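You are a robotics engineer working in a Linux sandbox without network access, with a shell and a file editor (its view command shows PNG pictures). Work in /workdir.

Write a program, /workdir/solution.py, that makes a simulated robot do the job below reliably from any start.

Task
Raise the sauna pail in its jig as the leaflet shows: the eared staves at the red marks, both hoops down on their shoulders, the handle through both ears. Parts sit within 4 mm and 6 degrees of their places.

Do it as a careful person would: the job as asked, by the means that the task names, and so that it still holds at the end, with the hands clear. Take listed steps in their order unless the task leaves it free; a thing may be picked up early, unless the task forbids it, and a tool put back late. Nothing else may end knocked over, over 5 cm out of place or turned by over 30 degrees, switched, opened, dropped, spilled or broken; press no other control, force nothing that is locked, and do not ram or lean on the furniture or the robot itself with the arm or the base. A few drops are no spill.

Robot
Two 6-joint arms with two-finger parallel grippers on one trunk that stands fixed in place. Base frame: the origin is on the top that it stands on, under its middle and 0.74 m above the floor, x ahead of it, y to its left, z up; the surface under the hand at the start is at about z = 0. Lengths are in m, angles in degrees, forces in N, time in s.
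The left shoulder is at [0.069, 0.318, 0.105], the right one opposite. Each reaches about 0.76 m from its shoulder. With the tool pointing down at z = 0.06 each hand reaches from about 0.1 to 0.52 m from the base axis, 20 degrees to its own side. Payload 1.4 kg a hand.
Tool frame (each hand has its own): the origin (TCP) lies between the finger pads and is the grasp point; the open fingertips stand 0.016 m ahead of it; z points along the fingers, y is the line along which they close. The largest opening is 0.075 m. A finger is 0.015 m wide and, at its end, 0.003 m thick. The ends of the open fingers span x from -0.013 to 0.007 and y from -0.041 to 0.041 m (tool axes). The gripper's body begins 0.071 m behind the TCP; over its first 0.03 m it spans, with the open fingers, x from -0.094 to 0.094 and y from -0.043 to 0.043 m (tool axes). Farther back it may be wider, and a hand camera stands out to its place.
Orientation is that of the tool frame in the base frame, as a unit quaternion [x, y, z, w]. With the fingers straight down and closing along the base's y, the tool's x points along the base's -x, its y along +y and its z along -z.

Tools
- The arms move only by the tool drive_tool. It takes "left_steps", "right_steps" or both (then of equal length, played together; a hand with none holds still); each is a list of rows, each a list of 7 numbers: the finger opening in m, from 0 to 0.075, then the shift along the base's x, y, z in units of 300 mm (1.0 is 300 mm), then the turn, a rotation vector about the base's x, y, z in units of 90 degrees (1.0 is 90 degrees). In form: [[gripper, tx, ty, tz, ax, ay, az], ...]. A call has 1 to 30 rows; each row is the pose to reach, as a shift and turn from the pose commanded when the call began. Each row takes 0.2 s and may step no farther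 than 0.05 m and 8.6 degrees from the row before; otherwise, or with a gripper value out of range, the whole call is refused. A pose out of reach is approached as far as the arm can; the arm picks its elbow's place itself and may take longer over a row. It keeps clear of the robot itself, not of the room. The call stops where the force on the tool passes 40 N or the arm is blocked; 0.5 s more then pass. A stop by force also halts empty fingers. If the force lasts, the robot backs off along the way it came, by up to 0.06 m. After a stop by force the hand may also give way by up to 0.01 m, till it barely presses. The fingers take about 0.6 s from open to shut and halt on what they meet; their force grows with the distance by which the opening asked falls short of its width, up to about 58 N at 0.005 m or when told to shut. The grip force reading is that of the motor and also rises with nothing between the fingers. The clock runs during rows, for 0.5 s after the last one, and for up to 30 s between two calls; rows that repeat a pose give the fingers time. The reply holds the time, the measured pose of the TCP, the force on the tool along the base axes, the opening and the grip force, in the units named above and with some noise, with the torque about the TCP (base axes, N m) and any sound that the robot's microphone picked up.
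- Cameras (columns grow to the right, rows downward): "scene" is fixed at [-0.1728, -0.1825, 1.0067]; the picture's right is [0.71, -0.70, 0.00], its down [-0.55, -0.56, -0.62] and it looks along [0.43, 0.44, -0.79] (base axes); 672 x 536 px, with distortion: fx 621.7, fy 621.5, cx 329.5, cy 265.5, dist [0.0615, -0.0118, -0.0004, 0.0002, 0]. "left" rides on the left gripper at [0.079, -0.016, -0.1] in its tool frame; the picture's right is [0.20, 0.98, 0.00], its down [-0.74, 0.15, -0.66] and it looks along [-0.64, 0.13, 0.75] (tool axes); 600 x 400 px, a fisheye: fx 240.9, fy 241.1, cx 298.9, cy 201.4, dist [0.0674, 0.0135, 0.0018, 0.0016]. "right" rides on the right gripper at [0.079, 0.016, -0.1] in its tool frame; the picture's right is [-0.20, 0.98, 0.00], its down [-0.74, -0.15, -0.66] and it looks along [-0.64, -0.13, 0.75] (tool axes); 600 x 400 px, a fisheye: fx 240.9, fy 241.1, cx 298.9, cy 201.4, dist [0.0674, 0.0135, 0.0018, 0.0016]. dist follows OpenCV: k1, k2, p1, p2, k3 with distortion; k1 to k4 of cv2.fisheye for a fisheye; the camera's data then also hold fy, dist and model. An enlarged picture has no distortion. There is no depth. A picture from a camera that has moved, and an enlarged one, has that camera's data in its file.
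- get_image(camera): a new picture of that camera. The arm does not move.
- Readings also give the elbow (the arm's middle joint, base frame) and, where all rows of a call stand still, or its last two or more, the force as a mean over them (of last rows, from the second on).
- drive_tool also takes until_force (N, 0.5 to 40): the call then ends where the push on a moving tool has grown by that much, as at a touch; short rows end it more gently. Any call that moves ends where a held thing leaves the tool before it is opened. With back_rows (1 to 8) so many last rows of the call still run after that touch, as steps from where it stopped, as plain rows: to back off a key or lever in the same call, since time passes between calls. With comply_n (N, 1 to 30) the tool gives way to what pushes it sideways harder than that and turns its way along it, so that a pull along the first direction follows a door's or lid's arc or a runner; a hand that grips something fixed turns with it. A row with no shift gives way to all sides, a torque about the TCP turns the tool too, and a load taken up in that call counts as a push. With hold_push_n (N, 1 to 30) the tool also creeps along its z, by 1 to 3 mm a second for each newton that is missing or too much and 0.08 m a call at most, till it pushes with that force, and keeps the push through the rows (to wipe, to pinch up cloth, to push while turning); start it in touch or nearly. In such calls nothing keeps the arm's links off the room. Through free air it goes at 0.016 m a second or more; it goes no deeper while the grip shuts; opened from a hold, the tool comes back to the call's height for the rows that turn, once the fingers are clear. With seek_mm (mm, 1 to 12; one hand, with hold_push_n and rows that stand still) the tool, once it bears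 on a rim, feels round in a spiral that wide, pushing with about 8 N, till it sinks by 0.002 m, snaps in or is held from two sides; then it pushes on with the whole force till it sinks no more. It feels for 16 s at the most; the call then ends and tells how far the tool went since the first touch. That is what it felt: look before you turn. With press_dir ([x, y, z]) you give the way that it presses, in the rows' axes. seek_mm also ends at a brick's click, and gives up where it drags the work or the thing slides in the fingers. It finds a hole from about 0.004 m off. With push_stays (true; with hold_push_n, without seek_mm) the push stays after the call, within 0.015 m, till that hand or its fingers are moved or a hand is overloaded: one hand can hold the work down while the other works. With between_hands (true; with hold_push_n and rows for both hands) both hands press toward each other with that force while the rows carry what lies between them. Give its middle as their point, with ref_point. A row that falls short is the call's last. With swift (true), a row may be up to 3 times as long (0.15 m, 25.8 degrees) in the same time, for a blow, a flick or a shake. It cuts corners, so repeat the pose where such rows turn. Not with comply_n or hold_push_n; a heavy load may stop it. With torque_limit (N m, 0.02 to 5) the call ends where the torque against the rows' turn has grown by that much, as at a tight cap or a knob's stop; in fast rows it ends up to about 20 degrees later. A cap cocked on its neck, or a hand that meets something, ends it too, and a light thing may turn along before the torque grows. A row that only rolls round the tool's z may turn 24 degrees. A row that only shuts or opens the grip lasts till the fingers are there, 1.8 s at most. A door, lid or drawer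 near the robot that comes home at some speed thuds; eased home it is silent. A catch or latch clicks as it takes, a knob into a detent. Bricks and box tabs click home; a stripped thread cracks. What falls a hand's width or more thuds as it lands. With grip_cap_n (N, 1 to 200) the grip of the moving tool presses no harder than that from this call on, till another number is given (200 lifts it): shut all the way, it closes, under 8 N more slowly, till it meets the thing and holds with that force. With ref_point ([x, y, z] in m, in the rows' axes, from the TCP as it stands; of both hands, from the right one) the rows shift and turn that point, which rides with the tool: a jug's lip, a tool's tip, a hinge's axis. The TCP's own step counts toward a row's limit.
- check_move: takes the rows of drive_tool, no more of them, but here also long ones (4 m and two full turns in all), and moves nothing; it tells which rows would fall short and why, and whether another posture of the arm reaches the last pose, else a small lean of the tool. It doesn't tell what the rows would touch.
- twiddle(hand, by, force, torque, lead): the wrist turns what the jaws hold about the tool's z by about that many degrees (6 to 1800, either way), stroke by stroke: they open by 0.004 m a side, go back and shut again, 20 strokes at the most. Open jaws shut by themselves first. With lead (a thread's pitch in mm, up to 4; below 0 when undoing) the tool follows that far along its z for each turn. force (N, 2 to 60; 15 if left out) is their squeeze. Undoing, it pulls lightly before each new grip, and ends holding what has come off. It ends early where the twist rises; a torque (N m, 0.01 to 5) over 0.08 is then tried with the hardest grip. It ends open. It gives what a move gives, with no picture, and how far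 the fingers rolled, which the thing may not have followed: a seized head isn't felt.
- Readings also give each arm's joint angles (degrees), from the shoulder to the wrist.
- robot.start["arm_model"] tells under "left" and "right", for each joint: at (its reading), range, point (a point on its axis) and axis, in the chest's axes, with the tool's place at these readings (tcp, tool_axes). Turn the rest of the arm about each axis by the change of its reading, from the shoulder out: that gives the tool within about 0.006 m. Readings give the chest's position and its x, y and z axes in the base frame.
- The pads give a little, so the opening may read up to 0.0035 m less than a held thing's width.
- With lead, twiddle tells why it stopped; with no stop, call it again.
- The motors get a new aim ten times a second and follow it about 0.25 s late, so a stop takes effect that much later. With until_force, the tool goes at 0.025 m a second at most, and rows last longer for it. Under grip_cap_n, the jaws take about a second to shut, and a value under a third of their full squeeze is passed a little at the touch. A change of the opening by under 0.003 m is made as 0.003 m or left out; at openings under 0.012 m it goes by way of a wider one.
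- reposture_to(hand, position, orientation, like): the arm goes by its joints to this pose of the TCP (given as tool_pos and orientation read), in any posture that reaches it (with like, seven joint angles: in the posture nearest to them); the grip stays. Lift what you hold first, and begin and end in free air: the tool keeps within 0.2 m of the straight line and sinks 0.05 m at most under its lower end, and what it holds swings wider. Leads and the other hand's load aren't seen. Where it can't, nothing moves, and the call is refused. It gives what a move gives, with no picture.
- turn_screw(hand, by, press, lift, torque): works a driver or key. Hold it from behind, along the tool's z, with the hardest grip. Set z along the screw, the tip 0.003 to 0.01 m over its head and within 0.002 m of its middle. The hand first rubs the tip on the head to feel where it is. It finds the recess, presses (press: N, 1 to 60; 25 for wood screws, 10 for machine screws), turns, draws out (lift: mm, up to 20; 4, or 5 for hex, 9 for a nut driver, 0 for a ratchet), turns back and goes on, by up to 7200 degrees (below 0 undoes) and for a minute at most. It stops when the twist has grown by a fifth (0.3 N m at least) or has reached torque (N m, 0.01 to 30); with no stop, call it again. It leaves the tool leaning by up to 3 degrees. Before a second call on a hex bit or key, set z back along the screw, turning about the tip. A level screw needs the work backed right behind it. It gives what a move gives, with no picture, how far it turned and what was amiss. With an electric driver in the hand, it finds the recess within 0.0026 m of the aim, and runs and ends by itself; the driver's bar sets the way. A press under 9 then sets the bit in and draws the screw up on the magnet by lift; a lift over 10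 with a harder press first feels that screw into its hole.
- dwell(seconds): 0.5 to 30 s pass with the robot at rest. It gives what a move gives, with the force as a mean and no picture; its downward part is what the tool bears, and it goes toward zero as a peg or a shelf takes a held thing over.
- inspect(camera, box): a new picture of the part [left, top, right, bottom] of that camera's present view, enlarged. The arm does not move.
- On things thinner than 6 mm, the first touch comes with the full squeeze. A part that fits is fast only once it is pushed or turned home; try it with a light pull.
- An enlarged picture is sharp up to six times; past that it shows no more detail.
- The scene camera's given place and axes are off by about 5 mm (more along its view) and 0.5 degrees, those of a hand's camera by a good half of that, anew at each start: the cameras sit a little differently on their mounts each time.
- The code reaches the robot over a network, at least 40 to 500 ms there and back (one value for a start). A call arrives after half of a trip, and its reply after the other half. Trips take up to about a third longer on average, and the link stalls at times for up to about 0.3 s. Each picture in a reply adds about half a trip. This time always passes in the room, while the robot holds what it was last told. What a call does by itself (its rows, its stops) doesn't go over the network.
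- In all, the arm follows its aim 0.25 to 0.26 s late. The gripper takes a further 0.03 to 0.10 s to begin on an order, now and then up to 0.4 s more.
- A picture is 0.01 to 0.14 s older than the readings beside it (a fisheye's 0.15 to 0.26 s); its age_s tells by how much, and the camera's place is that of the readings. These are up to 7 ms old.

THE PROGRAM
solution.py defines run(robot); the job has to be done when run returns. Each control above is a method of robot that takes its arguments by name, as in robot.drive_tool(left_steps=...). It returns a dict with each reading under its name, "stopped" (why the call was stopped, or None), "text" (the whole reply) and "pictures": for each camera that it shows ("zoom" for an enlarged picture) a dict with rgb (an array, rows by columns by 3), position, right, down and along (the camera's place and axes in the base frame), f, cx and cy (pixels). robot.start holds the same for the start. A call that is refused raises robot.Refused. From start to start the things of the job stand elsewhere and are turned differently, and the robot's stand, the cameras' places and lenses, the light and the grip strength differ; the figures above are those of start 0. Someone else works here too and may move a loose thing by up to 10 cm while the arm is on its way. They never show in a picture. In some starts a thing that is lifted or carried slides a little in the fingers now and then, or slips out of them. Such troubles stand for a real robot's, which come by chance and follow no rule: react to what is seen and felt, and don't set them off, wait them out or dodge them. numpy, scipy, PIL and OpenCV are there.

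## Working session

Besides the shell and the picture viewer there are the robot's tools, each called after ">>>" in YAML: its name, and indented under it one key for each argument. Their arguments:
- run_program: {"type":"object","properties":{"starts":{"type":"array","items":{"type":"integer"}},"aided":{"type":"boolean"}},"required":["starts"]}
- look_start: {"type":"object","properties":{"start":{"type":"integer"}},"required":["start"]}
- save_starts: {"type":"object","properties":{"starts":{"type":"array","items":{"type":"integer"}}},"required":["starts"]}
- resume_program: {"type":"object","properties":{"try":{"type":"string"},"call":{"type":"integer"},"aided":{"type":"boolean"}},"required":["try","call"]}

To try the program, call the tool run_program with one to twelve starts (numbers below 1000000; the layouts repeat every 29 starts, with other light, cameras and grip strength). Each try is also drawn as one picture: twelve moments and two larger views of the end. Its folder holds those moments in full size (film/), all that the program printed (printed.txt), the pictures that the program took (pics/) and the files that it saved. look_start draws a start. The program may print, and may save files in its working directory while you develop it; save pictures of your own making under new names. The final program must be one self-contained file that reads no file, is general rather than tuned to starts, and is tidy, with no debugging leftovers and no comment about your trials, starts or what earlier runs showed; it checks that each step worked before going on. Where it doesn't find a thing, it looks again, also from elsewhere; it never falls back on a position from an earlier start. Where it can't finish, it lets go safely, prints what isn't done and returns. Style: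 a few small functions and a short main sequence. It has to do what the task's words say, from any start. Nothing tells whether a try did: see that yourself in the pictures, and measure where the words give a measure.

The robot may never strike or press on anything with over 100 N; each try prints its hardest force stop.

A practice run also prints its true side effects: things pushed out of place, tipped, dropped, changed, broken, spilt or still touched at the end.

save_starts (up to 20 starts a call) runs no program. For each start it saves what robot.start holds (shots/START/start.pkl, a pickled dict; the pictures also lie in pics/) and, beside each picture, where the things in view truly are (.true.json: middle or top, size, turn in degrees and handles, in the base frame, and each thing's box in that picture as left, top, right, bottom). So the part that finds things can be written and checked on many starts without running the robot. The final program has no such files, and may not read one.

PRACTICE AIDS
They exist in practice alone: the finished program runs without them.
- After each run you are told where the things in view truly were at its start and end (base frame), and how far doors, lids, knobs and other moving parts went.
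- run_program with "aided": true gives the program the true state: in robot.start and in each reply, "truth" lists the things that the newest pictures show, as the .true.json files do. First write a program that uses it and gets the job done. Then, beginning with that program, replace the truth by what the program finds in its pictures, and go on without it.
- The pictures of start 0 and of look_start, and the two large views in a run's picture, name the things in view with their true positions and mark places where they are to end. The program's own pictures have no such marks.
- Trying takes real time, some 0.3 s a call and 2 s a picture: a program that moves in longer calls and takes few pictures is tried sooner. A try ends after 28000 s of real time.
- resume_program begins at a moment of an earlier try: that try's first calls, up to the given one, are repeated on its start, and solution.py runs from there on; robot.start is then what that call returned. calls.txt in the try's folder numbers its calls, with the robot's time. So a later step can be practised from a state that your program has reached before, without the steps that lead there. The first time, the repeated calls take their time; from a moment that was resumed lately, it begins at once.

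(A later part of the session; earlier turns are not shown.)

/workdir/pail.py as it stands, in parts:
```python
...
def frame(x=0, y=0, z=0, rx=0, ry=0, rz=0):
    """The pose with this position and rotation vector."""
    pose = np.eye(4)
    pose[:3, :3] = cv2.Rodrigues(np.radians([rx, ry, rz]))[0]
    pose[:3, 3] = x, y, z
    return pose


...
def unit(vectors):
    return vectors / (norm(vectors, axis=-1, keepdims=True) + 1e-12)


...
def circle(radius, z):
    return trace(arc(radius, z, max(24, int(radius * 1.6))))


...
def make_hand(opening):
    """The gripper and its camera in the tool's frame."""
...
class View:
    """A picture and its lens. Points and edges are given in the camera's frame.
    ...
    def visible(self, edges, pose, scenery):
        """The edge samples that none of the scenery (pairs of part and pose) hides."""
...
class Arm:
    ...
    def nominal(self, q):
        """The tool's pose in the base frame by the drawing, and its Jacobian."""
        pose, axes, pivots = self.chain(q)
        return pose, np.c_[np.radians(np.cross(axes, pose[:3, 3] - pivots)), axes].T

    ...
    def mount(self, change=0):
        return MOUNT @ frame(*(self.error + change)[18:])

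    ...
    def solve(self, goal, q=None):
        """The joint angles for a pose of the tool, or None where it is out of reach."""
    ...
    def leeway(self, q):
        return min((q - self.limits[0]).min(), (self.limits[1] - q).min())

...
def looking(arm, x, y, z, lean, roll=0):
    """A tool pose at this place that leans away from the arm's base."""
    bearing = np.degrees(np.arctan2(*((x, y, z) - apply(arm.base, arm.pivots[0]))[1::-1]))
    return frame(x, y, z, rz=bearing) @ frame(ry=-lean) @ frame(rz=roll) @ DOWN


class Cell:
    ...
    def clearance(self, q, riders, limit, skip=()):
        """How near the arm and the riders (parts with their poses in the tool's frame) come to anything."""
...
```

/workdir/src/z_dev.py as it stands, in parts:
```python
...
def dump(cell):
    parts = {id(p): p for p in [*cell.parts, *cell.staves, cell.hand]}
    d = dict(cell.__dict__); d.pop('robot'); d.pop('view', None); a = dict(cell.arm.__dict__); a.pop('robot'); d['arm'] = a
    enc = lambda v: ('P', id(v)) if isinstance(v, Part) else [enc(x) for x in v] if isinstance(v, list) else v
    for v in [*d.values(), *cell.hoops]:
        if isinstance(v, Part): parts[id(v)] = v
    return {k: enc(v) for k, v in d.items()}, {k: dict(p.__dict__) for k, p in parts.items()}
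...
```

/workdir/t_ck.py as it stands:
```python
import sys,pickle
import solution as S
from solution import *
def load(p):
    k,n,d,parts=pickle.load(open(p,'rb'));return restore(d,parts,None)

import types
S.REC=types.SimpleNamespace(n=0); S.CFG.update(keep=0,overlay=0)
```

View /workdir/runs/024_start12/film.png

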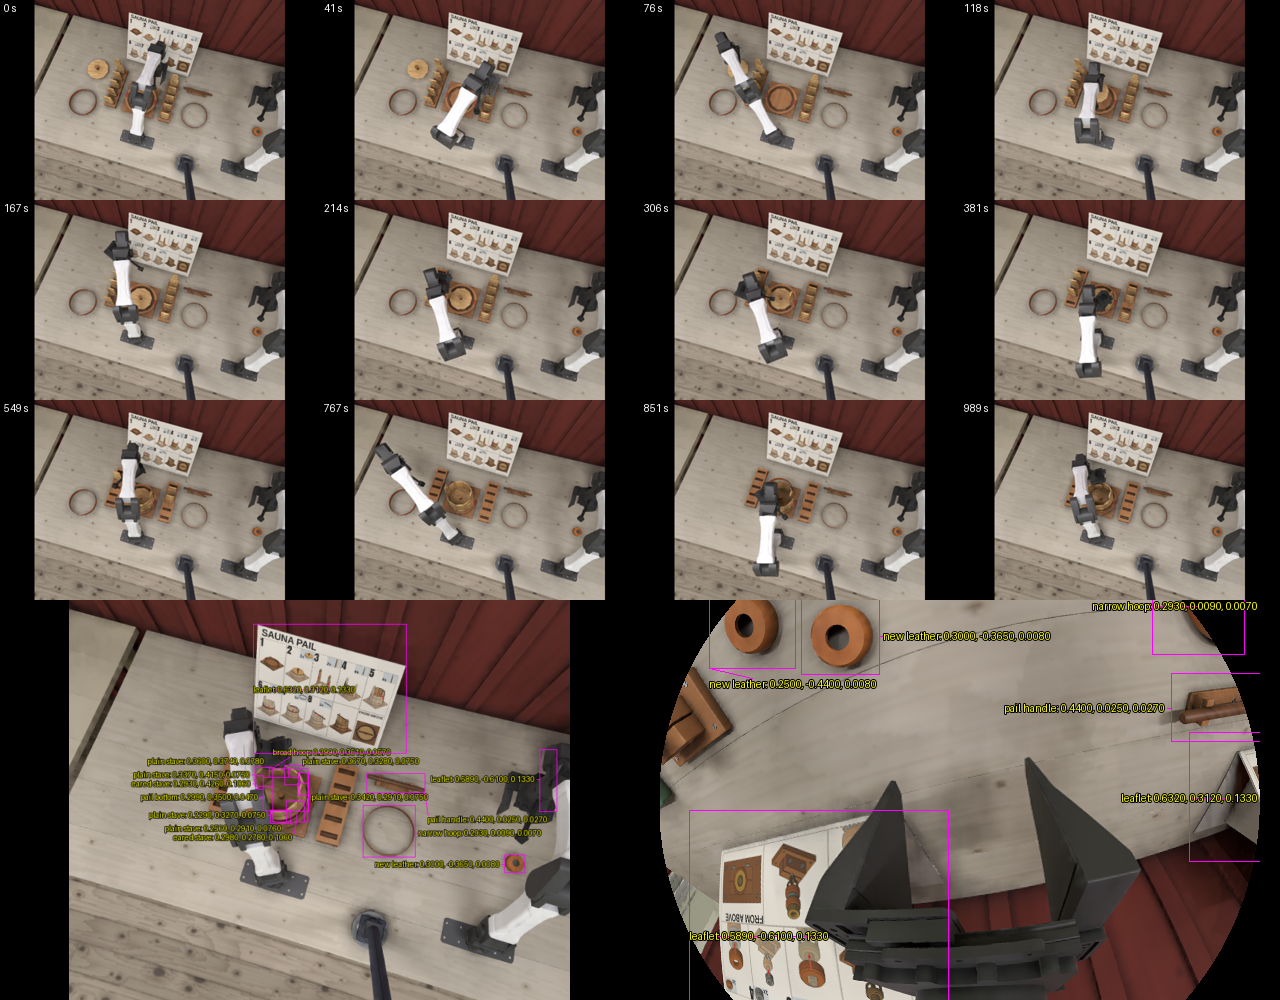

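```bash
cd /workdir; sed -n 1,140p runs/024_start12/log.txt; ls v
```

```text
== 0 finding the jig: call 0, 0s
   [1] jig 0.66 n1296 [1.27 0.58 0.8  0.08 0.03 0.2 ]
   [1] jig 0.46 n1288 [10.3   0.    0.78  0.11  0.01 -3.82]
   [1] jig 0.51 n1310 [16.6  -0.53  0.77  0.12 -0.03 -3.88]
   [1] leaflet 1.00 n331 [-6.   -3.91  2.01  0.16  1.43  1.39]
   [1] leaflet 0.47 n331 [-1.66 -3.79  0.83  0.14  1.    1.24]
   [1] leaflet 1.00 n331 [23.18  2.55  2.45  0.1   1.5   1.33]
== 1 looking round: call 1, 11s
   [2] jig 0.86 n730 [  6.32 -10.82  10.93   1.42   6.18   4.94]
   [2] hand 1.00 n52 [ 2.8   0.75 -0.52 -0.18 -0.06  0.01]
   route 32 rows 0.1s
   [5] jig 0.84 n871 [ -4.89   1.34 -12.65  -1.41  -0.2   -0.09]
   [5] hand 0.94 n52 [ 0.01 -0.08  0.13 -0.06 -0.03 -0.01]
   route 20 rows 0.1s
   [7] jig 0.80 n624 [-1.22  3.16 -1.66 -0.71  0.13 -0.16]
   [7] hand 0.98 n52 [ 0.01 -0.02  0.01 -0.   -0.01 -0.01]
   route 36 rows 0.2s
   [10] jig 0.78 n705 [ 0.16 -0.26 -0.31 -0.01  0.01  0.11]
   [10] hand 1.00 n52 [-0.01 -0.02  0.01 -0.    0.01 -0.01]
   route 47 rows 0.1s
   [13] jig 0.87 n38 [-0.55  0.49 -0.4   0.1   0.21 -0.02]
   [13] bottom 0.28 n152 [-6.36  4.16  1.5  -0.22 -0.02  0.41]
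   [13] bottom 0.00 n0 [0. 0. 0. 0. 0. 0.]
   [13] bottom 0.47 n63 [-3.14  3.02 -0.39  0.04 -0.01 -5.51]
   [13] broad hoop 0.32 n313 [ 0.86  2.26 -1.2   0.19  0.14  0.  ]
   [13] broad hoop 0.00 n0 [0. 0. 0. 0. 0. 0.]
   [13] broad hoop 0.00 n37 [0. 0. 0. 0. 0. 0.]
   [13] narrow hoop 0.74 n330 [-2.75  4.28 -0.29 -0.04  0.02  0.  ]
   [13] narrow hoop 0.00 n0 [0. 0. 0. 0. 0. 0.]
   [13] narrow hoop 0.00 n0 [0. 0. 0. 0. 0. 0.]
   [13] handle 0.72 n262 [-0.12 -0.32 -0.36  0.01 -0.    0.28]
   [13] handle 0.62 n239 [-3.72  2.02 -0.04 -0.04 -0.    0.03]
   [13] handle 0.47 n222 [ 2.53 -2.88  1.27  0.11 -0.   -1.27]
   route 52 rows 0.2s
   [16] bottom 0.93 n154 [-0.97  1.13 -1.3  -0.01  0.05 -0.31]
   [16] bottom 0.33 n122 [-3.05 -7.37  0.06  0.06  0.05  3.48]
   [16] bottom 0.18 n134 [ 0.61 -1.94  0.04  0.02  0.02  1.72]
   [16] broad hoop 0.59 n287 [ 0.5   1.72  0.02  0.07  0.17 -0.  ]
   [16] broad hoop 0.23 n384 [-9.42 11.88 -0.59 -0.05  0.1  -0.  ]
   [16] broad hoop 0.27 n376 [ 3.63 -2.23  0.16  0.06  0.04 -0.  ]
== 2 the bottom: call 16, 110s
   route 18 rows 0.1s
   [19] jig 0.89 n35 [ 0.9  -0.91  1.23  0.01 -0.17 -0.19]
   [19] bottom 0.86 n160 [ 1.54 -0.93  1.88  0.06 -0.12 -0.24]
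   settle 0.80 in 11
   [33] jig 0.76 n29 [ 0.11  0.38 -0.03  0.02 -0.08  0.  ]
   [33] bottom 0.86 n141 [-0.01  0.16  0.7   0.15 -0.24 -0.02]
   near True [ 0.31  0.35  1.06  0.3   0.02 -0.11] 4 6
   width 20.400000000000002
   [35] jig 0.93 n30 [ 0.59 -0.27  0.51  0.   -0.16 -0.12]
   [37] jig 0.77 n35 [-0.15 -0.31 -0.44 -0.17  0.11 -0.11]
   [37] bottom 0.27 n146 [-1.42  1.66 -0.46  0.64 -0.09  1.11]
   [37] bottom 0.89 n126 [-3.97 -2.02 -5.89 -5.32 -1.03  3.15]
   SLID at call 37 bottom [-3.97 -2.02 -5.89 -5.32 -1.03  3.15]
   [38] jig 0.80 n35 [ 0.02 -0.14 -0.1  -0.05  0.01  0.02]
   [38] bottom 0.90 n126 [-0.05 -0.18  0.03 -0.15 -0.    0.2 ]
   [38] bottom 0.91 n126 [-0.06 -0.16  0.04 -0.12 -0.    0.23]
   route 65 rows 1.1s
   [42] jig 0.87 n598 [ 2.89  1.23 -1.36  0.32 -0.19  0.33]
   [42] bottom 0.81 n125 [-0.93 -0.13 -2.36 -0.77 -0.03  1.03]
   [42] bottom 0.90 n125 [-0.93 -0.15 -3.02 -0.75  0.15  1.11]
   settle 0.44 in 4
   [48] jig 0.87 n694 [-0.06 -0.    0.54 -0.09  0.01 -0.  ]
   [48] bottom 0.87 n125 [-0.99 -0.08 -2.52 -0.64 -0.11  1.05]
   [48] bottom 0.92 n125 [-0.97 -0.09 -3.07 -0.59  0.05  1.16]
   settle 0.75 in 14
   [64] jig 0.89 n682 [-0.29  0.01  0.21  0.    0.09 -0.06]
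   [64] bottom 0.67 n125 [-1.21 -0.21 -2.1  -1.31 -0.19  1.3 ]
   [64] bottom 0.94 n125 [-1.09 -0.03 -3.12 -0.68 -0.63  1.35]
   SLID at call 64 bottom [-1.09 -0.03 -3.12 -0.68 -0.63  1.35]
   near True [-0.63  0.21  0.77  0.08 -0.07 -0.5 ] 3 2
   [67] jig 0.87 n720 [-0.28 -0.09 -0.08 -0.06  0.11  0.02]
   [67] bottom 0.83 n143 [-0.06  0.02 -0.37 -0.06 -0.12 -0.16]
   near True [-0.69  0.23  0.4   0.02 -0.18 -0.66] 1.3 1.3
== 3 the stave at 90 degrees: call 67, 279s
   route 41 rows 1.7s
   [71] jig 0.63 n149 [-0.56  0.86  0.89  0.45 -0.08  0.15]
   [71] eared stave 0.63 n172 [-0.07  0.04 -0.06 -0.    0.05  0.05]
   settle 0.58 in 2
   [76] jig 0.89 n186 [-0.24 -0.15 -0.28 -0.08  0.1   0.02]
   [76] eared stave 0.68 n202 [-0.03  0.06 -0.02 -0.01 -0.07 -0.12]
   near True [ 0.21  0.22  0.2   0.17  0.17 -0.16] 4 6
   width 6.2
   [78] jig 0.89 n186 [-0.04 -0.18 -0.09 -0.03  0.04 -0.03]
   [80] jig 0.88 n153 [-0.29 -0.15  0.36  0.03  0.04 -0.02]
   [80] eared stave 0.83 n175 [ 0.    0.2  -0.15  0.09  0.05 -0.11]
   [80] eared stave 0.81 n173 [ 0.43  0.11 -0.98  0.05  0.4  -0.23]
   route 46 rows 1.1s
   [83] jig 0.82 n363 [ 0.92  0.02 -0.02  0.2  -0.32 -0.1 ]
   [83] eared stave 0.80 n173 [ 0.02  0.16 -0.16  0.32  0.05 -0.03]
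   [83] eared stave 0.81 n172 [ 0.86  0.02 -1.65  0.23  0.71 -0.26]
   settle 0.38 in 8
   [92] jig 0.81 n399 [-0.35  0.18 -0.12 -0.    0.14  0.18]
   [92] eared stave 0.78 n173 [-0.08  0.08 -0.17  0.24  0.05 -0.09]
   [92] eared stave 0.77 n171 [ 1.41 -0.07 -0.38  0.11  0.12 -0.22]
   settle 0.55 in 5
   [98] jig 0.80 n418 [ 0.36 -0.05 -0.09 -0.01 -0.01 -0.14]
   [98] eared stave 0.73 n173 [-0.1   0.07 -0.14  0.25  0.02 -0.02]
   [98] eared stave 0.74 n171 [ 0.45 -0.03 -1.29  0.18  0.26 -0.18]
   near True [-0.29 -0.98  0.17 -0.23  0.16 -0.22] 2.5 2.5
   [100] jig 0.87 n463 [ 0.12  0.04 -0.13 -0.02  0.08  0.  ]
   [100] eared stave 0.73 n167 [ 0.04  0.04 -0.13  0.09  0.01 -0.15]
   [100] eared stave 0.76 n165 [ 0.95 -0.13 -1.94  0.01  0.16 -0.32]
   near True [0.5  1.65 0.26 0.33 0.   0.54] 3.5 3
   [103] jig 0.84 n396 [-0.14 -0.28  0.36 -0.06 -0.05  0.04]
   [103] eared stave 0.67 n175 [-0.01  0.01 -0.22 -0.33 -0.12  0.07]
   near True [ 0.5   1.66  0.04  0.   -0.12  0.61] 3 4
== 4 the stave at 270 degrees: call 103, 424s
   route 38 rows 0.7s
   [107] jig 1.00 n21 [-0.82 -0.87  0.75 -0.21 -0.08 -0.08]
   [107] eared stave 0.61 n146 [-0.1  -0.04 -0.08  0.01  0.05 -0.31]
   settle 1.18 in 5
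   [115] jig 0.90 n58 [-0.47  0.35 -0.62  0.06  0.22  0.04]
   [115] eared stave 0.63 n179 [-0.1  -0.05 -0.06  0.   -0.07  0.12]
   near True [ 1.26 -1.6   0.35  0.51 -0.04 -0.26] 4 6
   width 6.2
   [117] jig 0.85 n60 [ 0.71  0.17  0.43 -0.01 -0.22  0.01]
   [119] jig 0.95 n20 [ 0.04 -0.22  0.08 -0.04 -0.03 -0.03]
   [119] eared stave 0.74 n135 [-0.17 -0.86 -0.22  0.16  0.07 -0.07]
   [119] eared stave 0.81 n133 [ 0.05 -0.88 -0.34  0.12  1.11 -0.24]
   route 48 rows 1.1s
   [122] jig 0.82 n313 [ 0.3  -0.15 -0.38 -0.21 -0.02  0.03]
   [122] eared stave 0.61 n136 [-0.47 -0.82 -0.19  0.19  0.04 -0.15]
   [122] eared stave 0.66 n129 [-1.57 -0.32 -0.38 -0.11  2.66 -1.02]
   settle 0.49 in 7
   [130] jig 0.84 n313 [-0.09  0.34 -0.11  0.1  -0.    0.04]
   [130] eared stave 0.62 n136 [-0.53 -0.64 -0.16  0.06  0.02 -0.39]
   [130] eared stave 0.67 n135 [-1.38 -0.61 -0.65  0.27  1.01 -0.42]
   settle 0.24 in 3
   [134] jig 0.85 n309 [-0.04 -0.4   0.1  -0.11 -0.   -0.16]
   [134] eared stave 0.71 n136 [-0.41 -0.47 -0.08 -0.32  0.02 -0.63]
   [134] eared stave 0.70 n132 [-1.26 -0.31  1.78  0.13  0.6  -0.4 ]
   near True [ 0.71  0.47 -0.08  0.02 -0.15  0.5 ] 2.5 2.5
   [136] jig 0.89 n357 [ 0.12  0.25 -0.22  0.07  0.07  0.12]
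   [136] eared stave 0.62 n136 [-0.45 -0.91 -0.12  0.43  0.    0.05]
   [136] eared stave 0.57 n135 [-1.03 -0.9  -2.42  0.22  1.07 -0.39]
   near True [-0.43 -0.85 -0.34  0.11 -0.03  0.04] 3.5 3
   [139] jig 0.85 n301 [-0.37  0.29 -0.11  0.11  0.13 -0.01]
   [139] eared stave 0.56 n138 [-0.47  0.32 -0.59 -0.27  0.36 -0.4 ]
   near True [-0.9  -0.53 -0.93 -0.15  0.33 -0.36] 3 4
a.png
b.png
c.png
m0.png
m1.png
m2.png
views.pkl
z0.png
z4.png
```

```bash
cd /workdir; cat > t_lead2.py <<'E'
import pickle,numpy as np
np.set_printoptions(precision=2,suppress=True,linewidth=200)
for r in ('024_start12','024_start22'):
    S=pickle.load(open(f'runs/{r}/servo.pkl','rb'))
    S=[s for s in S if s['n']<455]
    L=np.array([s['lead'] for s in S])
    print(r,len(S)); 
    for p in (0,5,50,95,100): print(p,np.percentile(L,p,axis=0).ravel())
E
python3 t_lead2.py; cat t_lead.py; sed -n 1,12p runs/024_start12/calls.txt | cut -c1-200; python3 - <<'E'
import pickle
s=pickle.load(open('/workdir/shots/12/start.pkl','rb'))
print(s.keys()); print(s['text'][:1500]); print(s['arm_model']['left'])
E
```

```text
024_start12 280
0 [-0.94 -1.77 -1.41 -2.81 -1.35 -1.   -0.18  0.15  0.26  0.23  0.49  0.17]
5 [-0.79 -1.32 -1.41 -2.64 -1.16 -0.89 -0.15  0.25  0.42  0.42  0.61  0.42]
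50 [-0.65 -0.77 -1.12 -0.99 -0.85 -0.7   0.39  0.77  0.68  0.58  0.76  0.64]
95 [-0.48 -0.36 -0.78 -0.64 -0.62 -0.3   0.53  1.23  0.89  0.82  0.98  1.01]
100 [-0.4  -0.33 -0.73 -0.57 -0.56 -0.17  0.64  1.44  1.14  0.98  1.12  1.17]
024_start22 265
0 [-0.84 -1.79 -1.44 -2.49 -1.25 -0.84  0.28  0.05  0.1   0.38  0.63  0.39]
5 [-0.64 -1.29 -1.38 -2.2  -1.23 -0.74  0.28  0.26  0.25  0.39  0.69  0.45]
50 [-0.53 -0.66 -1.16 -0.93 -0.88 -0.54  0.43  0.63  0.64  0.72  0.81  0.61]
95 [-0.26 -0.36 -0.85 -0.58 -0.63 -0.27  0.63  1.1   0.82  0.95  1.12  0.98]
100 [-0.13 -0.23 -0.8  -0.53 -0.47 -0.01  0.63  1.29  0.89  1.07  1.18  1.25]
from t_ck import *
import glob
c=load('runs/021_start10/ck14.pkl');a=c.arm
R=[]
for r in glob.glob('runs/*/servo.pkl'):
    R+=pickle.load(open(r,'rb'))
rows=[]
for s in R:
    p=s['path']
    if len(p)<6: continue
    d=p[-1]-p[-2];way=np.clip(d/0.03,-1,1)
    need=s['aims'][-1]-s['q']   # lead that would have been right
    miss=s['q']-p[-1]
    e=offset(a.pose(s['q']),a.pose(p[-1]))
    rows.append((s['q'],way,need,miss,e,abs(d),s['held']))
    if norm(e[:3])>4: print(s['n'],len(p),s['held'],'q',s['q'].round(),'way',way.round(1),'miss',miss,'e',e[:3].round(1))
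print(len(rows),np.percentile([norm(r[4][:3]) for r in rows],[50,75,90,100]))
Q=np.array([r[0] for r in rows]);W=np.array([r[1] for r in rows]);N=np.array([r[2] for r in rows]);M=np.array([r[3] for r in rows])
def lev(q):
    pose,sl=a.nominal(q)
    return -(np.degrees(sl[2])+np.cross(sl[3:].T,pose[:3,:3]@(-35,0,-90))[:,2])/1000
Lv=np.array([lev(q) for q in Q])
for j in range(6):
    k=abs(W[:,j])==1
    for name,X in (('const',np.c_[np.ones(len(Q)),W[:,j]]),('lev',np.c_[np.ones(len(Q)),W[:,j],Lv[:,j],Lv[:,j]*W[:,j]])):
        b=np.linalg.lstsq(X[k],N[k,j],rcond=None)[0];print(j,name,b,'res',np.std(N[k,j]-X[k]@b).round(3),'now',np.sqrt(np.mean(M[k,j]**2)).round(3),'lev range',Lv[:,j].min().round(2),Lv[:,j].max().round(2))
1 0.7 s get_image
2 7.0 s get_image
3 14.9 s drive_tool
4 16.4 s drive_tool
5 16.8 s get_image
6 22.7 s drive_tool
7 23.1 s get_image
8 30.7 s drive_tool
9 33.2 s drive_tool
10 33.5 s get_image
11 41.1 s drive_tool
12 45.6 s drive_tool
dict_keys(['stopped', 'text', 't', 'left_tool_pos', 'left_orientation', 'left_contact_force', 'left_moment', 'left_opening', 'left_grip_force', 'left_joint angles', 'left_elbow', 'right_tool_pos', 'right_orientation', 'right_contact_force', 'right_moment', 'right_opening', 'right_grip_force', 'right_joint angles', 'right_elbow', 'chest position', 'chest axes', 'pictures', 'arm_model'])
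t: 0.0
left_tool_pos: [0.3976, 0.2931, 0.1057]
left_orientation: [-0.001, 1.0, -0.007, -0.006]
left_contact_force: [0.2, 0.1, 0.8]
left_moment: [-0.02, -0.01, 0.04]
left_opening: 0.0749
left_grip_force: 0.1
left_joint angles: [0.7, 25.2, 0.0, 78.2, 77.3, 89.2, 0.8]
left_elbow: [0.1921, 0.2979, 0.3439]
right_tool_pos: [0.3981, -0.2951, 0.122]
right_orientation: [-0.008, 1.0, 0.004, -0.01]
right_contact_force: [-0.2, -0.1, 0.3]
right_moment: [-0.03, 0.0, 0.03]
right_opening: 0.0749
right_grip_force: 0.1
right_joint angles: [0.6, 25.9, 0.0, 73.6, 81.6, 89.5, -0.3]
right_elbow: [0.1949, -0.2989, 0.3429]
chest position: [-0.0001, 0.0002, 0.1049]
chest axes: [[1.0, 0.0, 0.0], [0.0, 1.0, 0.0], [0.0, 0.0, 1.0]]
{'at': [0.68, 25.2, 0.0, 78.25, 77.28, 89.2, 0.82], 'range': [[-148.0, 173.0], [-88.0, 118.0], [0.0, 0.0], [2.0, 175.0], [-88.0, 88.0], [2.0, 178.0], [-118.0, 118.0]], 'point': [[0.06, 0.3, -0.0409], [0.08, 0.2997, 0.0], [0.08, 0.2997, 0.0], [0.1924, 0.2984, 0.2389], [0.4446, 0.2954, 0.2403], [0.4832, 0.295, 0.1658], [0.4432, 0.2949, 0.131]], 'axis': [[0.0, 0.0, -1.0], [0.0119, 0.9999, 0.0], [0.0, 0.0, 0.0], [0.0119, 0.9999, 0.0], [0.0119, 0.9999, 0.0], [0.9999, -0.0119, -0.0126], [0.0128, 0.0138, 0.9998]], 'slides': [False, False, False, False, False, False, False], 'tcp': [0.3975, 0.293, 0.0006], 'tool_axes': [[-0.9999, -0.0024, 0.0128], [-0.0025, 0.9999, -0.0138], [-0.0128, -0.0138, -0.9998]]}
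```

```bash
cd /workdir; python3 - <<'E'
from t_ck import *
c=load('runs/024_start12/ck13.pkl');a=c.arm
R=[]
for r in ('024_start12','024_start22'):
    R+=[s for s in pickle.load(open(f'runs/{r}/servo.pkl','rb')) if s['n']<450]
def lev(q):
    pose,sl=a.nominal(q)
    return -(np.degrees(sl[2])+np.cross(sl[3:].T,pose[:3,:3]@(-35,0,-90))[:,2])/1000
for name,sel in (('long',lambda s:len(s['path'])>=6),('single',lambda s:len(s['path'])==1)):
    rows=[]
    for s in R:
        if not sel(s): continue
        p=np.vstack([s['q0'],s['path']]); d=p[-1]-p[-2]
        rows.append((s['q'],np.clip(d/0.03,-1,1),s['aims'][-1]-s['q'],s['q']-p[-1],d,s['q']-s['q0']))
    Q,W,N,M,D,G=(np.array([r[i] for r in rows]) for i in range(6))
    Lv=np.array([lev(q) for q in Q]); print(name,len(Q))
    for j in range(6):
        k=(abs(W[:,j])==1)&(abs(G[:,j])>0.05)
        for nm,X in (('const',np.c_[np.ones(len(Q)),W[:,j]]),('lev',np.c_[np.ones(len(Q)),W[:,j],Lv[:,j],Lv[:,j]*W[:,j]])):
            b=np.linalg.lstsq(X[k],N[k,j],rcond=None)[0];print(j,k.sum(),(abs(W[:,j])==1).sum(),nm,b,'res',np.std(N[k,j]-X[k]@b).round(3),'now',np.sqrt(np.mean(M[k,j]**2)).round(3),'lev range',Lv[:,j].min().round(2),Lv[:,j].max().round(2))
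for s in R:
    if s['lead'][0,3]<-1.9: print(s['n'],len(s['path']),s['held'],s['q'].round(1),(s['aims'][-1]-s['q']).round(2),(s['q']-s['path'][-1]).round(2))
E
```

```text
long 99
0 73 73 const [-0.11  0.47] res 0.201 now 0.243 lev range -0.0 -0.0
0 73 73 lev [-0.11  0.47  0.    0.  ] res 0.201 now 0.243 lev range -0.0 -0.0
1 92 92 const [0.1  0.78] res 0.405 now 0.47 lev range 0.12 0.52
1 92 92 lev [ 0.26 -0.02 -1.15  3.23] res 0.262 now 0.47 lev range 0.12 0.52
2 95 95 const [-0.17  0.93] res 0.341 now 0.363 lev range 0.24 0.36
2 95 95 lev [-0.05  0.29 -0.41  2.17] res 0.335 now 0.363 lev range 0.24 0.36
3 96 96 const [-0.21  0.84] res 0.431 now 0.452 lev range -0.01 0.11
3 96 96 lev [-0.05  0.77 -3.15  1.31] res 0.414 now 0.452 lev range -0.01 0.11
4 68 68 const [-0.08  0.82] res 0.238 now 0.272 lev range -0.04 0.05
4 68 68 lev [-0.06  0.77 -7.25  0.61] res 0.199 now 0.272 lev range -0.04 0.05
5 71 71 const [-0.05  0.69] res 0.243 now 0.276 lev range -0.0 0.0
5 71 71 lev [ -0.01   0.64 -89.38  30.45] res 0.214 now 0.276 lev range -0.0 0.0
single 370
0 140 178 const [-0.11  0.47] res 0.24 now 0.213 lev range -0.0 -0.0
0 140 178 lev [-0.11  0.47  0.    0.  ] res 0.24 now 0.213 lev range -0.0 -0.0
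1 261 297 const [-0.13  0.69] res 0.358 now 0.31 lev range 0.13 0.52
1 261 297 lev [-0.24 -0.05  0.52  3.39] res 0.222 now 0.31 lev range 0.13 0.52
2 162 171 const [-0.28  0.82] res 0.259 now 0.251 lev range 0.24 0.35
2 162 171 lev [-0.45  0.65  0.56  0.61] res 0.258 now 0.251 lev range 0.24 0.35
3 189 203 const [-0.46  1.12] res 0.699 now 0.288 lev range -0.01 0.11
3 189 203 lev [ 0.03  0.61 -8.66  9.24] res 0.518 now 0.288 lev range -0.01 0.11
4 130 149 const [0.02 0.83] res 0.218 now 0.21 lev range -0.04 0.05
4 130 149 lev [ 0.    0.83 -4.03  2.41] res 0.195 now 0.21 lev range -0.04 0.05
5 250 264 const [0.07 0.61] res 0.238 now 0.224 lev range -0.0 0.0
5 250 264 lev [  0.08   0.61 -29.77  -2.78] res 0.237 now 0.224 lev range -0.0 0.0
404 1 broad hoop [-15.5 -34.1 102.6  75.4 113.   26.4] [-0.72  0.31  0.26 -2.29 -1.03 -0.39] [ 0.12  0.83  0.13  0.28 -0.02 -0.4 ]
405 1 broad hoop [-15.8 -35.1 102.9  74.9 112.4  26.4] [-0.54 -0.75  0.58 -2.66 -0.52  0.99] [-0.12  0.03 -0.26  0.51 -0.53 -0.41]
406 1 broad hoop [-15.8 -35.4 103.8  73.8 112.6  26.5] [ 0.12 -0.6   0.51 -2.52  0.93  1.07] [-0.06 -0.14 -0.06  0.12 -0.27 -0.29]
407 1 broad hoop [-15.8 -34.7 104.   73.7 113.   27.1] [-0.25  0.46 -0.65 -0.84  0.58  0.84] [ 0.    0.43  0.19 -0.1   0.21  0.09]
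408 1 broad hoop [-15.5 -35.5 103.8  73.8 113.   27.4] [ 0.05 -0.52 -0.27 -1.01 -0.06  0.69] [ 0.04 -0.14 -0.19  0.08  0.01  0.2 ]
409 1 broad hoop [-15.5 -34.4 104.   73.7 113.   26.8] [-0.26 -0.07 -0.64 -0.85 -0.05 -0.38] [ 0.    0.75  0.18 -0.09 -0.   -0.21]
410 1 broad hoop [-15.6 -35.6 103.8  73.8 113.   26.9] [-0.25 -0.35 -0.25 -1.   -0.01  0.99] [-0.01 -0.24 -0.22  0.06 -0.04 -0.2 ]
411 1 broad hoop [-15.6 -34.8 103.9  73.7 113.   26.6] [-0.18  0.08 -0.62 -0.89 -0.04 -0.24] [-0.08  0.35  0.16 -0.05 -0.01 -0.25]
412 1 broad hoop [-15.6 -35.1 103.8  73.8 113.   26.8] [-0.26 -0.67 -0.3  -0.99 -0.06  1.13] [ 0.    0.19 -0.16  0.06  0.01 -0.24]
414 1 broad hoop [-15.6 -35.2 104.3  73.6 113.   26.9] [-0.42 -0.82  0.76 -2.81 -0.42  0.3 ] [ 0.01  0.25 -0.28  0.36  0.06  0.1 ]
415 1 broad hoop [-15.7 -35.9 105.8  72.8 112.8  26.6] [-0.52 -0.62  0.32 -2.64 -0.68 -0.16] [-0.05 -0.08  0.3   0.   -0.11 -0.2 ]
416 1 broad hoop [-15.5 -36.1 106.3  71.9 113.   26.7] [-0.07 -0.73  0.54 -2.33  0.62  1.09] [ 0.14  0.08 -0.07 -0.31  0.07 -0.08]
417 1 broad hoop [-15.7 -36.6 107.4  71.6 112.9  26.9] [-0.57 -0.63  0.29 -2.3  -0.71  0.96] [-0.03 -0.06  0.21 -0.18 -0.03  0.08]
418 1 broad hoop [-15.7 -36.7 107.9  71.3 112.9  26.8] [-0.36 -0.8   0.51 -2.52 -0.11 -0.29] [ 0.01  0.14 -0.11  0.12  0.02  0.03]
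419 1 broad hoop [-15.7 -37.2 109.   70.7 112.9  26.9] [-0.3  -0.72  0.38 -2.39 -0.44  0.08] [ 0.   -0.01  0.07 -0.06  0.01  0.08]
420 1 broad hoop [-15.7 -37.5 109.5  70.4 112.9  26.8] [-0.45 -0.73  0.68 -2.58 -0.63 -0.29] [ 0.01  0.01 -0.26  0.16  0.02  0.01]
421 1 broad hoop [-15.7 -37.8 110.5  69.8 112.9  26.9] [-0.58 -0.79  0.63 -2.64 -0.75  0.31] [ 0.02  0.06 -0.08  0.13  0.03  0.07]
422 1 broad hoop [-15.8 -38.2 111.2  69.3 112.6  26.6] [-0.52 -0.79  0.77 -2.7  -0.5  -0.06] [-0.06  0.03 -0.18  0.13 -0.22 -0.23]
423 1 broad hoop [-15.5 -38.4 112.2  68.8 112.8  26.9] [-0.21 -0.9   0.69 -2.77  0.68  0.96] [ 0.21  0.13 -0.01  0.14 -0.03  0.05]
425 1 broad hoop [-15.4 -38.8 113.3  68.2 113.1  27.3] [-0.55 -0.76  0.41 -2.62 -0.14  0.09] [ 0.12 -0.08  0.27 -0.08  0.28  0.4 ]
426 1 broad hoop [-15.4 -39.2 113.8  67.8 113.1  27.2] [-0.72 -0.66  0.58 -2.7  -0.85 -0.51] [ 0.14 -0.14 -0.04  0.04  0.23  0.34]
427 1 broad hoop [-15.6 -39.5 114.6  67.3 112.9  26.8] [-0.6  -0.6   0.65 -2.7  -0.75 -0.24] [-0.06 -0.13 -0.08  0.02  0.02 -0.1 ]
428 1 broad hoop [-15.5 -39.6 115.4  66.8 112.9  27.1] [-0.18 -0.73  0.66 -2.68 -0.46  0.79] [ 0.08  0.07 -0.05 -0.02  0.1   0.19]
429 1 broad hoop [-15.7 -40.  116.4  66.2 112.9  26.9] [-0.54 -0.71  0.5  -2.64 -0.77 -0.34] [-0.09  0.01  0.13 -0.05  0.03  0.05]
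430 1 broad hoop [-15.7 -40.  116.6  66.1 112.9  27.1] [-0.09 -1.01  1.   -2.97 -0.67 -0.49] [-0.05  0.31 -0.43  0.31  0.06  0.18]
431 1 broad hoop [-15.7 -40.8 118.   65.1 112.9  27. ] [-0.08 -0.66  0.63 -2.63 -0.8  -0.52] [-0.04 -0.2   0.15 -0.19  0.04  0.12]
432 1 broad hoop [-15.7 -41.2 118.9  64.4 112.5  26.6] [-0.03 -0.47  0.46 -2.41 -0.43 -0.14] [-0.07 -0.28  0.25 -0.31 -0.35 -0.32]
433 1 broad hoop [-15.7 -41.2 119.7  64.1 112.6  26.6] [ 0.01 -0.21  0.27 -2.39  0.9   1.17] [-0.07 -0.08  0.32 -0.17 -0.24 -0.28]
434 1 broad hoop [-15.7 -41.3 120.1  63.8 112.8  26.8] [ 0.03 -0.78  0.54 -2.52  0.85  1.18] [-0.06  0.16 -0.12  0.04 -0.06 -0.15]
435 1 broad hoop [-15.5 -41.6 120.7  63.6 113.   27.1] [-0.11 -0.87  0.78 -2.92  0.69  0.96] [ 0.12  0.18 -0.3   0.43  0.13  0.15]
436 1 broad hoop [-15.7 -42.4 122.   62.6 112.9  26.9] [-0.53 -0.46  0.39 -2.65 -0.62 -0.32] [-0.05 -0.32  0.24 -0.06  0.01  0.02]
437 1 broad hoop [-15.4 -42.4 122.7  62.  113.1  27.1] [-0.31  0.31  0.35 -2.52 -0.26 -0.11] [ 0.25 -0.05  0.16 -0.16  0.21  0.15]
438 1 broad hoop [-15.4 -42.6 122.5  62.  113.1  27. ] [-0.41 -0.54 -0.32 -1.02  0.09 -0.45] [ 0.04 -0.08 -0.17  0.02 -0.02  0.14]
439 1 broad hoop [-15.7 -42.  122.7  62.1 112.9  26.7] [-0.72  0.01 -0.63 -1.06 -0.85 -0.58] [0.16 0.27 0.14 0.05 0.24 0.2 ]
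440 1 broad hoop [-15.7 -42.4 122.5  62.2 112.8  26.7] [-0.12 -0.64 -0.31 -1.09  0.13  1.3 ] [-0.07  0.06 -0.18  0.08 -0.12 -0.27]
442 1 broad hoop [-15.7 -42.9 123.5  61.6 112.8  27. ] [-0.43 -0.38  0.18 -2.51  0.14  0.49] [ 0.   -0.23  0.25 -0.08  0.05  0.28]
443 1 broad hoop [-15.7 -43.1 124.   61.2 112.8  26.9] [-0.49 -0.35  0.34 -2.66 -0.78 -0.69] [ 0.01 -0.14 -0.03  0.1   0.05  0.21]
444 1 broad hoop [-15.7 -43.4 124.9  60.7 112.8  26.7] [-0.53 -0.23  0.2  -2.68 -0.77 -0.55] [ 0.02 -0.19  0.13  0.07  0.02 -0.04]
445 1 broad hoop [-15.7 -43.4 125.3  60.2 112.8  27.2] [-0.45 -0.39  0.57 -2.75  0.01  0.73] [ 0.01  0.07 -0.31  0.1   0.    0.44]
446 1 broad hoop [-15.7 -43.5 126.1  59.7 112.8  27.1] [-0.6  -0.55  0.7  -2.84 -0.2  -0.92] [ 0.07  0.19 -0.28  0.15  0.06  0.36]
447 1 broad hoop [-15.7 -44.  127.5  58.8 112.8  26.5] [-0.71 -0.37  0.22 -2.47 -0.73 -0.56] [ 0.07 -0.09  0.34 -0.3  -0.03 -0.19]
448 1 broad hoop [-15.7 -44.1 128.   58.3 113.1  27. ] [-0.74 -0.52  0.25 -2.41  0.46  0.76] [ 0.07  0.1   0.13 -0.21  0.29  0.18]
449 1 broad hoop [-15.7 -44.3 128.6  58.  113.   26.8] [-0.76 -0.59  0.37 -2.54 -0.94 -0.63] [ 0.05  0.12 -0.05  0.03  0.19 -0.02]
432 1 broad hoop [-13.4 -29.3 104.5  76.6 114.7  34.8] [-0.    0.28 -0.61 -1.84 -0.47 -0.06] [ 0.    0.68  0.07 -0.13 -0.33 -0.68]
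433 1 broad hoop [-13.4 -30.1 104.5  76.7 114.8  35.2] [-0.   -0.53 -0.56 -0.8   0.92  0.97] [ 0.   -0.05  0.02  0.05 -0.18 -0.15]
434 1 broad hoop [-13.4 -30.1 104.5  76.7 115.   35.5] [-0.    0.09 -0.54 -0.74  0.83  0.96] [ 0.   -0.   -0.01 -0.    0.   -0.07]
436 1 broad hoop [-13.4 -30.6 105.3  76.5 115.   35.3] [-0.11 -0.42  0.16 -2.28 -0.08  0.43] [-0.   -0.13 -0.06  0.37 -0.01 -0.13]
437 1 broad hoop [-13.4 -30.9 106.2  75.8 115.   35.4] [-0.09 -0.3   0.15 -2.32  0.15  1.01] [ 0.01 -0.18 -0.02  0.22  0.02 -0.08]
438 1 broad hoop [-13.4 -30.9 106.7  75.5 115.   35.5] [-0.2  -0.5   0.49 -2.65 -0.61  0.98] [ 0.01  0.1  -0.35  0.44 -0.03 -0.01]
439 1 broad hoop [-13.4 -30.9 107.7  74.6 115.1  35.6] [-0.31 -0.84  0.46 -2.51  0.46  0.53] [ 0.02  0.39 -0.15  0.08  0.11  0.09]
440 1 broad hoop [-13.4 -31.3 108.7  74.  115.1  35.4] [-0.42 -0.82  0.33 -2.5  -0.7  -0.36] [ 0.03  0.18  0.06  0.03  0.08 -0.12]
441 1 broad hoop [-13.8 -31.8 109.4  73.2 114.7  35.4] [-0.02 -0.67  0.42 -2.24 -0.35  1.03] [-0.41 -0.06 -0.06 -0.25 -0.31 -0.06]
442 1 broad hoop [-13.6 -32.1 110.3  72.8 114.8  35.5] [ 0.6  -0.65  0.41 -2.25  0.98  1.  ] [-0.18 -0.05 -0.02 -0.11 -0.15  0.01]
443 1 broad hoop [-13.3 -32.3 111.2  72.4 115.2  35.5] [ 0.34 -0.68  0.3  -2.34  0.71  0.14] [0.17 0.01 0.1  0.03 0.19 0.06]
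444 1 broad hoop [-13.5 -32.5 111.9  71.7 114.9  34.7] [-0.21 -0.68  0.36 -2.2  -0.44  0.32] [-0.02  0.01 -0.02 -0.12 -0.07 -0.74]
445 1 broad hoop [-13.5 -32.9 112.8  71.2 114.9  35. ] [ 0.25 -0.58  0.25 -2.15  0.83  1.54] [-0.01 -0.1   0.11 -0.12 -0.02 -0.54]
447 1 broad hoop [-13.5 -33.1 113.6  70.8 114.9  35.5] [-0.05 -0.72  0.37 -2.37  0.21  0.79] [ 0.01  0.09 -0.06  0.17 -0.    0.46]
448 1 broad hoop [-13.5 -33.5 114.6  70.1 114.9  35.3] [-0.2  -0.64  0.2  -2.39  0.25 -0.4 ] [ 0.03 -0.04  0.13  0.1  -0.01  0.22]
449 1 broad hoop [-13.5 -33.6 115.2  69.6 114.9  35. ] [-0.26 -0.7   0.41 -2.48  0.35 -0.17] [ 0.04  0.04 -0.14  0.14 -0.01 -0.11]
```

```bash
cd /workdir; cat > t_cover.py <<'E'
from t_ck import *
import glob,json
c=load('runs/024_start12/ck03.pkl');a=c.arm
view=View(dict(json.load(open('start0/pics/000_left.json')),rgb=np.zeros((400,600,3))))
print(json.load(open('start0/pics/000_left.json')))
P={'bottom':[],'broad':[],'narrow':[]}
for f in glob.glob('shots/*/pics/000_scene.true.json'):
    T=json.load(open(f))
    T=T if isinstance(T,list) else T['things']
    for t in T:
        for k in P:
            if k in t['name']: P[k].append(np.array(t.get('middle',t.get('top')))[:2]*1000-(300,350))
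for k in P: P[k]=np.array(P[k]); print(k,len(P[k]),P[k].min(0),P[k].max(0))
pickle.dump(P,open('v/P.pkl','wb'))
E
python3 t_cover.py; ls shots/12 shots/12/pics; head -c 600 shots/12/pics/*scene.true.json
```

```text
{'position': [0.1074, 0.6087, 0.214], 'right': [-0.2196, 0.9755, 0.01], 'down': [0.734, 0.1585, 0.6603], 'along': [0.6427, 0.1523, -0.7509], 'f': 240.9, 'cx': 298.9, 'cy': 201.4, 'fy': 241.1, 'dist': [0.0674, 0.0135, 0.0018, 0.0016], 'model': 'fisheye', 'age_s': 0.23}
shots/12:
pics
start.pkl

shots/12/pics:
000_left.json
000_left.png
000_left.true.json
000_right.json
000_right.png
000_right.true.json
000_scene.json
000_scene.png
000_scene.true.json
{"time_s": 0.0, "things": [{"name": "pail bottom", "centre": [0.418, 0.679, 0.025], "size": [0.131, 0.138, 0.05], "yaw": -73.0, "tilt": 0, "foot_top_z": [0.0, 0.05], "box": [142, 159, 199, 213]}, {"name": "plain stave", "centre": [0.226, 0.52, 0.069], "size": [0.05, 0.015, 0.125], "yaw": -90.0, "tilt": 0, "foot_top_z": [0.006, 0.131], "box": [184, 256, 216, 281]}, {"name": "plain stave", "centre": [0.278, 0.52, 0.069], "size": [0.05, 0.015, 0.125], "yaw": -90.0, "tilt": 0, "foot_top_z": [0.006, 0.131], "box": [192, 233, 223, 260]}, {"name": "plain stave", "centre": [0.33, 0.52, 0.069], "size":Traceback (most recent call last):
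  File "/workdir/t_cover.py", line 12, in <module>
    if k in t['name']: P[k].append(np.array(t.get('middle',t.get('top')))[:2]*1000-(300,350))
                                   ~~~~~~~~~~~~~~~~~~~~~~~~~~~~~~~~~~~~~~^^^^
IndexError: too many indices for array: array is 0-dimensional, but 1 were indexed
```

```bash
cd /workdir; sed -i "s/t.get('middle',t.get('top'))/t['centre']/" t_cover.py; cat >> t_cover.py <<'E'
hand=make_hand(75); mount=a.mount()
def cover(vp,centres,r,h):
    tool=looking(a,*vp); q=a.solve(tool)
    if q is None or a.leeway(q)<5: return None
    if c.clearance(q,[(hand,np.eye(4))],30)<28: return None
    world=inv(tool@mount); out=[]
    for p in centres:
        e=circle(r,h)[::6]
        out.append(len(view.visible(e,world@frame(*p),[(hand,inv(mount))]+[(s,world@s.pose) for s in c.staves]))/len(e))
    return np.array(out)
res=[]
for side,keys in ((1,('bottom','broad')),(-1,('narrow',))):
    res=[]
    for x in (-180,-140,-100,-60,-20,20):
      for y in (150,200,250,300):
        for z in (250,290):
          for lean in (20,30):
            for roll in (-60,-40,-20,0,20,40):
                vp=(x,y*side,z,lean,roll*side)
                cs=[cover(vp,P[k][::2],66 if k=='bottom' else 80,11) for k in keys]
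                if cs[0] is None: continue
                res.append((sum(np.mean(v>0.85) for v in cs),sum(v.mean() for v in cs),vp,[np.mean(v>0.85).round(2) for v in cs]))
    for r in sorted(res,key=lambda r:r[:2])[::-1][:12]: print(r)
E
time python3 t_cover.py
```

```text
{'position': [0.1074, 0.6087, 0.214], 'right': [-0.2196, 0.9755, 0.01], 'down': [0.734, 0.1585, 0.6603], 'along': [0.6427, 0.1523, -0.7509], 'f': 240.9, 'cx': 298.9, 'cy': 201.4, 'fy': 241.1, 'dist': [0.0674, 0.0135, 0.0018, 0.0016], 'model': 'fisheye', 'age_s': 0.23}
bottom 26 [ 78. 234.] [294. 383.]
broad 26 [-132.  308.] [-18. 367.]
narrow 26 [-121. -372.] [  27. -308.]
(np.float64(2.0), np.float64(2.0), (-100, 250, 250, 20, 0), [np.float64(1.0), np.float64(1.0)])
(np.float64(2.0), np.float64(2.0), (-140, 250, 250, 20, 0), [np.float64(1.0), np.float64(1.0)])
(np.float64(2.0), np.float64(2.0), (-180, 250, 250, 20, -20), [np.float64(1.0), np.float64(1.0)])
(np.float64(2.0), np.float64(1.9965034965034967), (-180, 250, 290, 30, -40), [np.float64(1.0), np.float64(1.0)])
(np.float64(2.0), np.float64(1.9957264957264957), (-60, 250, 250, 20, 20), [np.float64(1.0), np.float64(1.0)])
(np.float64(2.0), np.float64(1.9957264957264957), (-140, 250, 250, 20, -20), [np.float64(1.0), np.float64(1.0)])
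(np.float64(2.0), np.float64(1.9957264957264957), (-180, 250, 250, 30, -40), [np.float64(1.0), np.float64(1.0)])
(np.float64(2.0), np.float64(1.9844599844599846), (-180, 250, 250, 30, -20), [np.float64(1.0), np.float64(1.0)])
(np.float64(2.0), np.float64(1.9634809634809633), (-20, 250, 250, 30, 20), [np.float64(1.0), np.float64(1.0)])
(np.float64(1.9230769230769231), np.float64(1.9871794871794872), (-100, 250, 250, 20, 20), [np.float64(0.92), np.float64(1.0)])
(np.float64(1.9230769230769231), np.float64(1.9871794871794872), (-140, 200, 250, 20, -60), [np.float64(0.92), np.float64(1.0)])
(np.float64(1.9230769230769231), np.float64(1.986013986013986), (-100, 200, 250, 20, -60), [np.float64(1.0), np.float64(0.92)])
(np.float64(1.0), np.float64(1.0), (20, -200, 250, 20, -40), [np.float64(1.0)])
(np.float64(1.0), np.float64(1.0), (-20, -250, 250, 20, -40), [np.float64(1.0)])
(np.float64(1.0), np.float64(1.0), (-60, -250, 250, 20, -40), [np.float64(1.0)])
(np.float64(1.0), np.float64(1.0), (-100, -250, 250, 20, -40), [np.float64(1.0)])
(np.float64(1.0), np.float64(1.0), (-140, -300, 250, 20, 60), [np.float64(1.0)])
(np.float64(1.0), np.float64(1.0), (-180, -300, 290, 30, 40), [np.float64(1.0)])
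(np.float64(1.0), np.float64(1.0), (-180, -300, 250, 20, 20), [np.float64(1.0)])
(np.float64(1.0), np.float64(0.9965034965034966), (-20, -200, 250, 20, -40), [np.float64(1.0)])
(np.float64(1.0), np.float64(0.9930069930069931), (-100, -250, 250, 20, -20), [np.float64(1.0)])
(np.float64(1.0), np.float64(0.9930069930069931), (-140, -300, 250, 20, 40), [np.float64(1.0)])
(np.float64(1.0), np.float64(0.9895104895104896), (20, -150, 250, 20, -40), [np.float64(1.0)])
(np.float64(1.0), np.float64(0.9895104895104896), (-180, -300, 250, 20, 40), [np.float64(1.0)])
real	0m51.531s
user	0m50.429s
sys	0m0.082s
```

```bash
cd /workdir; sed -i '/^res=\[\]/,$d' t_cover.py; cat >> t_cover.py <<'E'
rng=np.random.default_rng(1)
def disp(k,r):
    out=[]
    while len(out)<50:
        p=P[k][rng.integers(26)]+rng.uniform(50,100)*unit(rng.normal(size=2))
        if abs(p[1])>205+r or p[0]>158+r or p[0]<-98-r: out.append(p)
    return np.array(out)
for side,keys,first in ((1,('bottom','broad'),(-100,250,250,20,0)),(-1,('narrow',),(-30,-270,250,28,-20))):
    D={k:disp(k,66 if k=='bottom' else 80) for k in keys}
    def cov(vp):
        cs=[cover(vp,D[k],66 if k=='bottom' else 80,11) for k in keys]
        return None if cs[0] is None else np.concatenate(cs)
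    best=cov(first); print('first',np.mean(best>0.8))
    C={}
    for x in (-180,-120,-60,0,60):
      for y in (200,260,320):
        for lean in (15,28):
            for roll in (-60,-30,0,30,60):
                vp=(x,y*side,250,lean,roll); v=cov(vp)
                if v is not None: C[vp]=v
    for i in range(3):
        vp=max(C,key=lambda vp:np.mean(np.maximum(best,C[vp])>0.8)+0.01*C[vp].mean()); best=np.maximum(best,C[vp]); print(vp,np.mean(C[vp]>0.8),np.mean(best>0.8),best.min())
E
time python3 t_cover.py | tail -8
```

```text
first 0.9
(-120, 320, 250, 28, -30) 0.71 0.94 0.3333333333333333
(60, 200, 250, 28, 0) 0.57 0.95 0.5555555555555556
(-180, 260, 250, 28, -30) 0.89 0.95 0.5555555555555556
first 0.54
(0, -260, 250, 28, -60) 0.94 0.98 0.7727272727272727
(-180, -320, 250, 28, 30) 0.9 1.0 0.8181818181818182
(0, -260, 250, 28, -60) 0.94 1.0 0.8181818181818182
real	0m29.930s
user	0m28.647s
sys	0m0.133s
```

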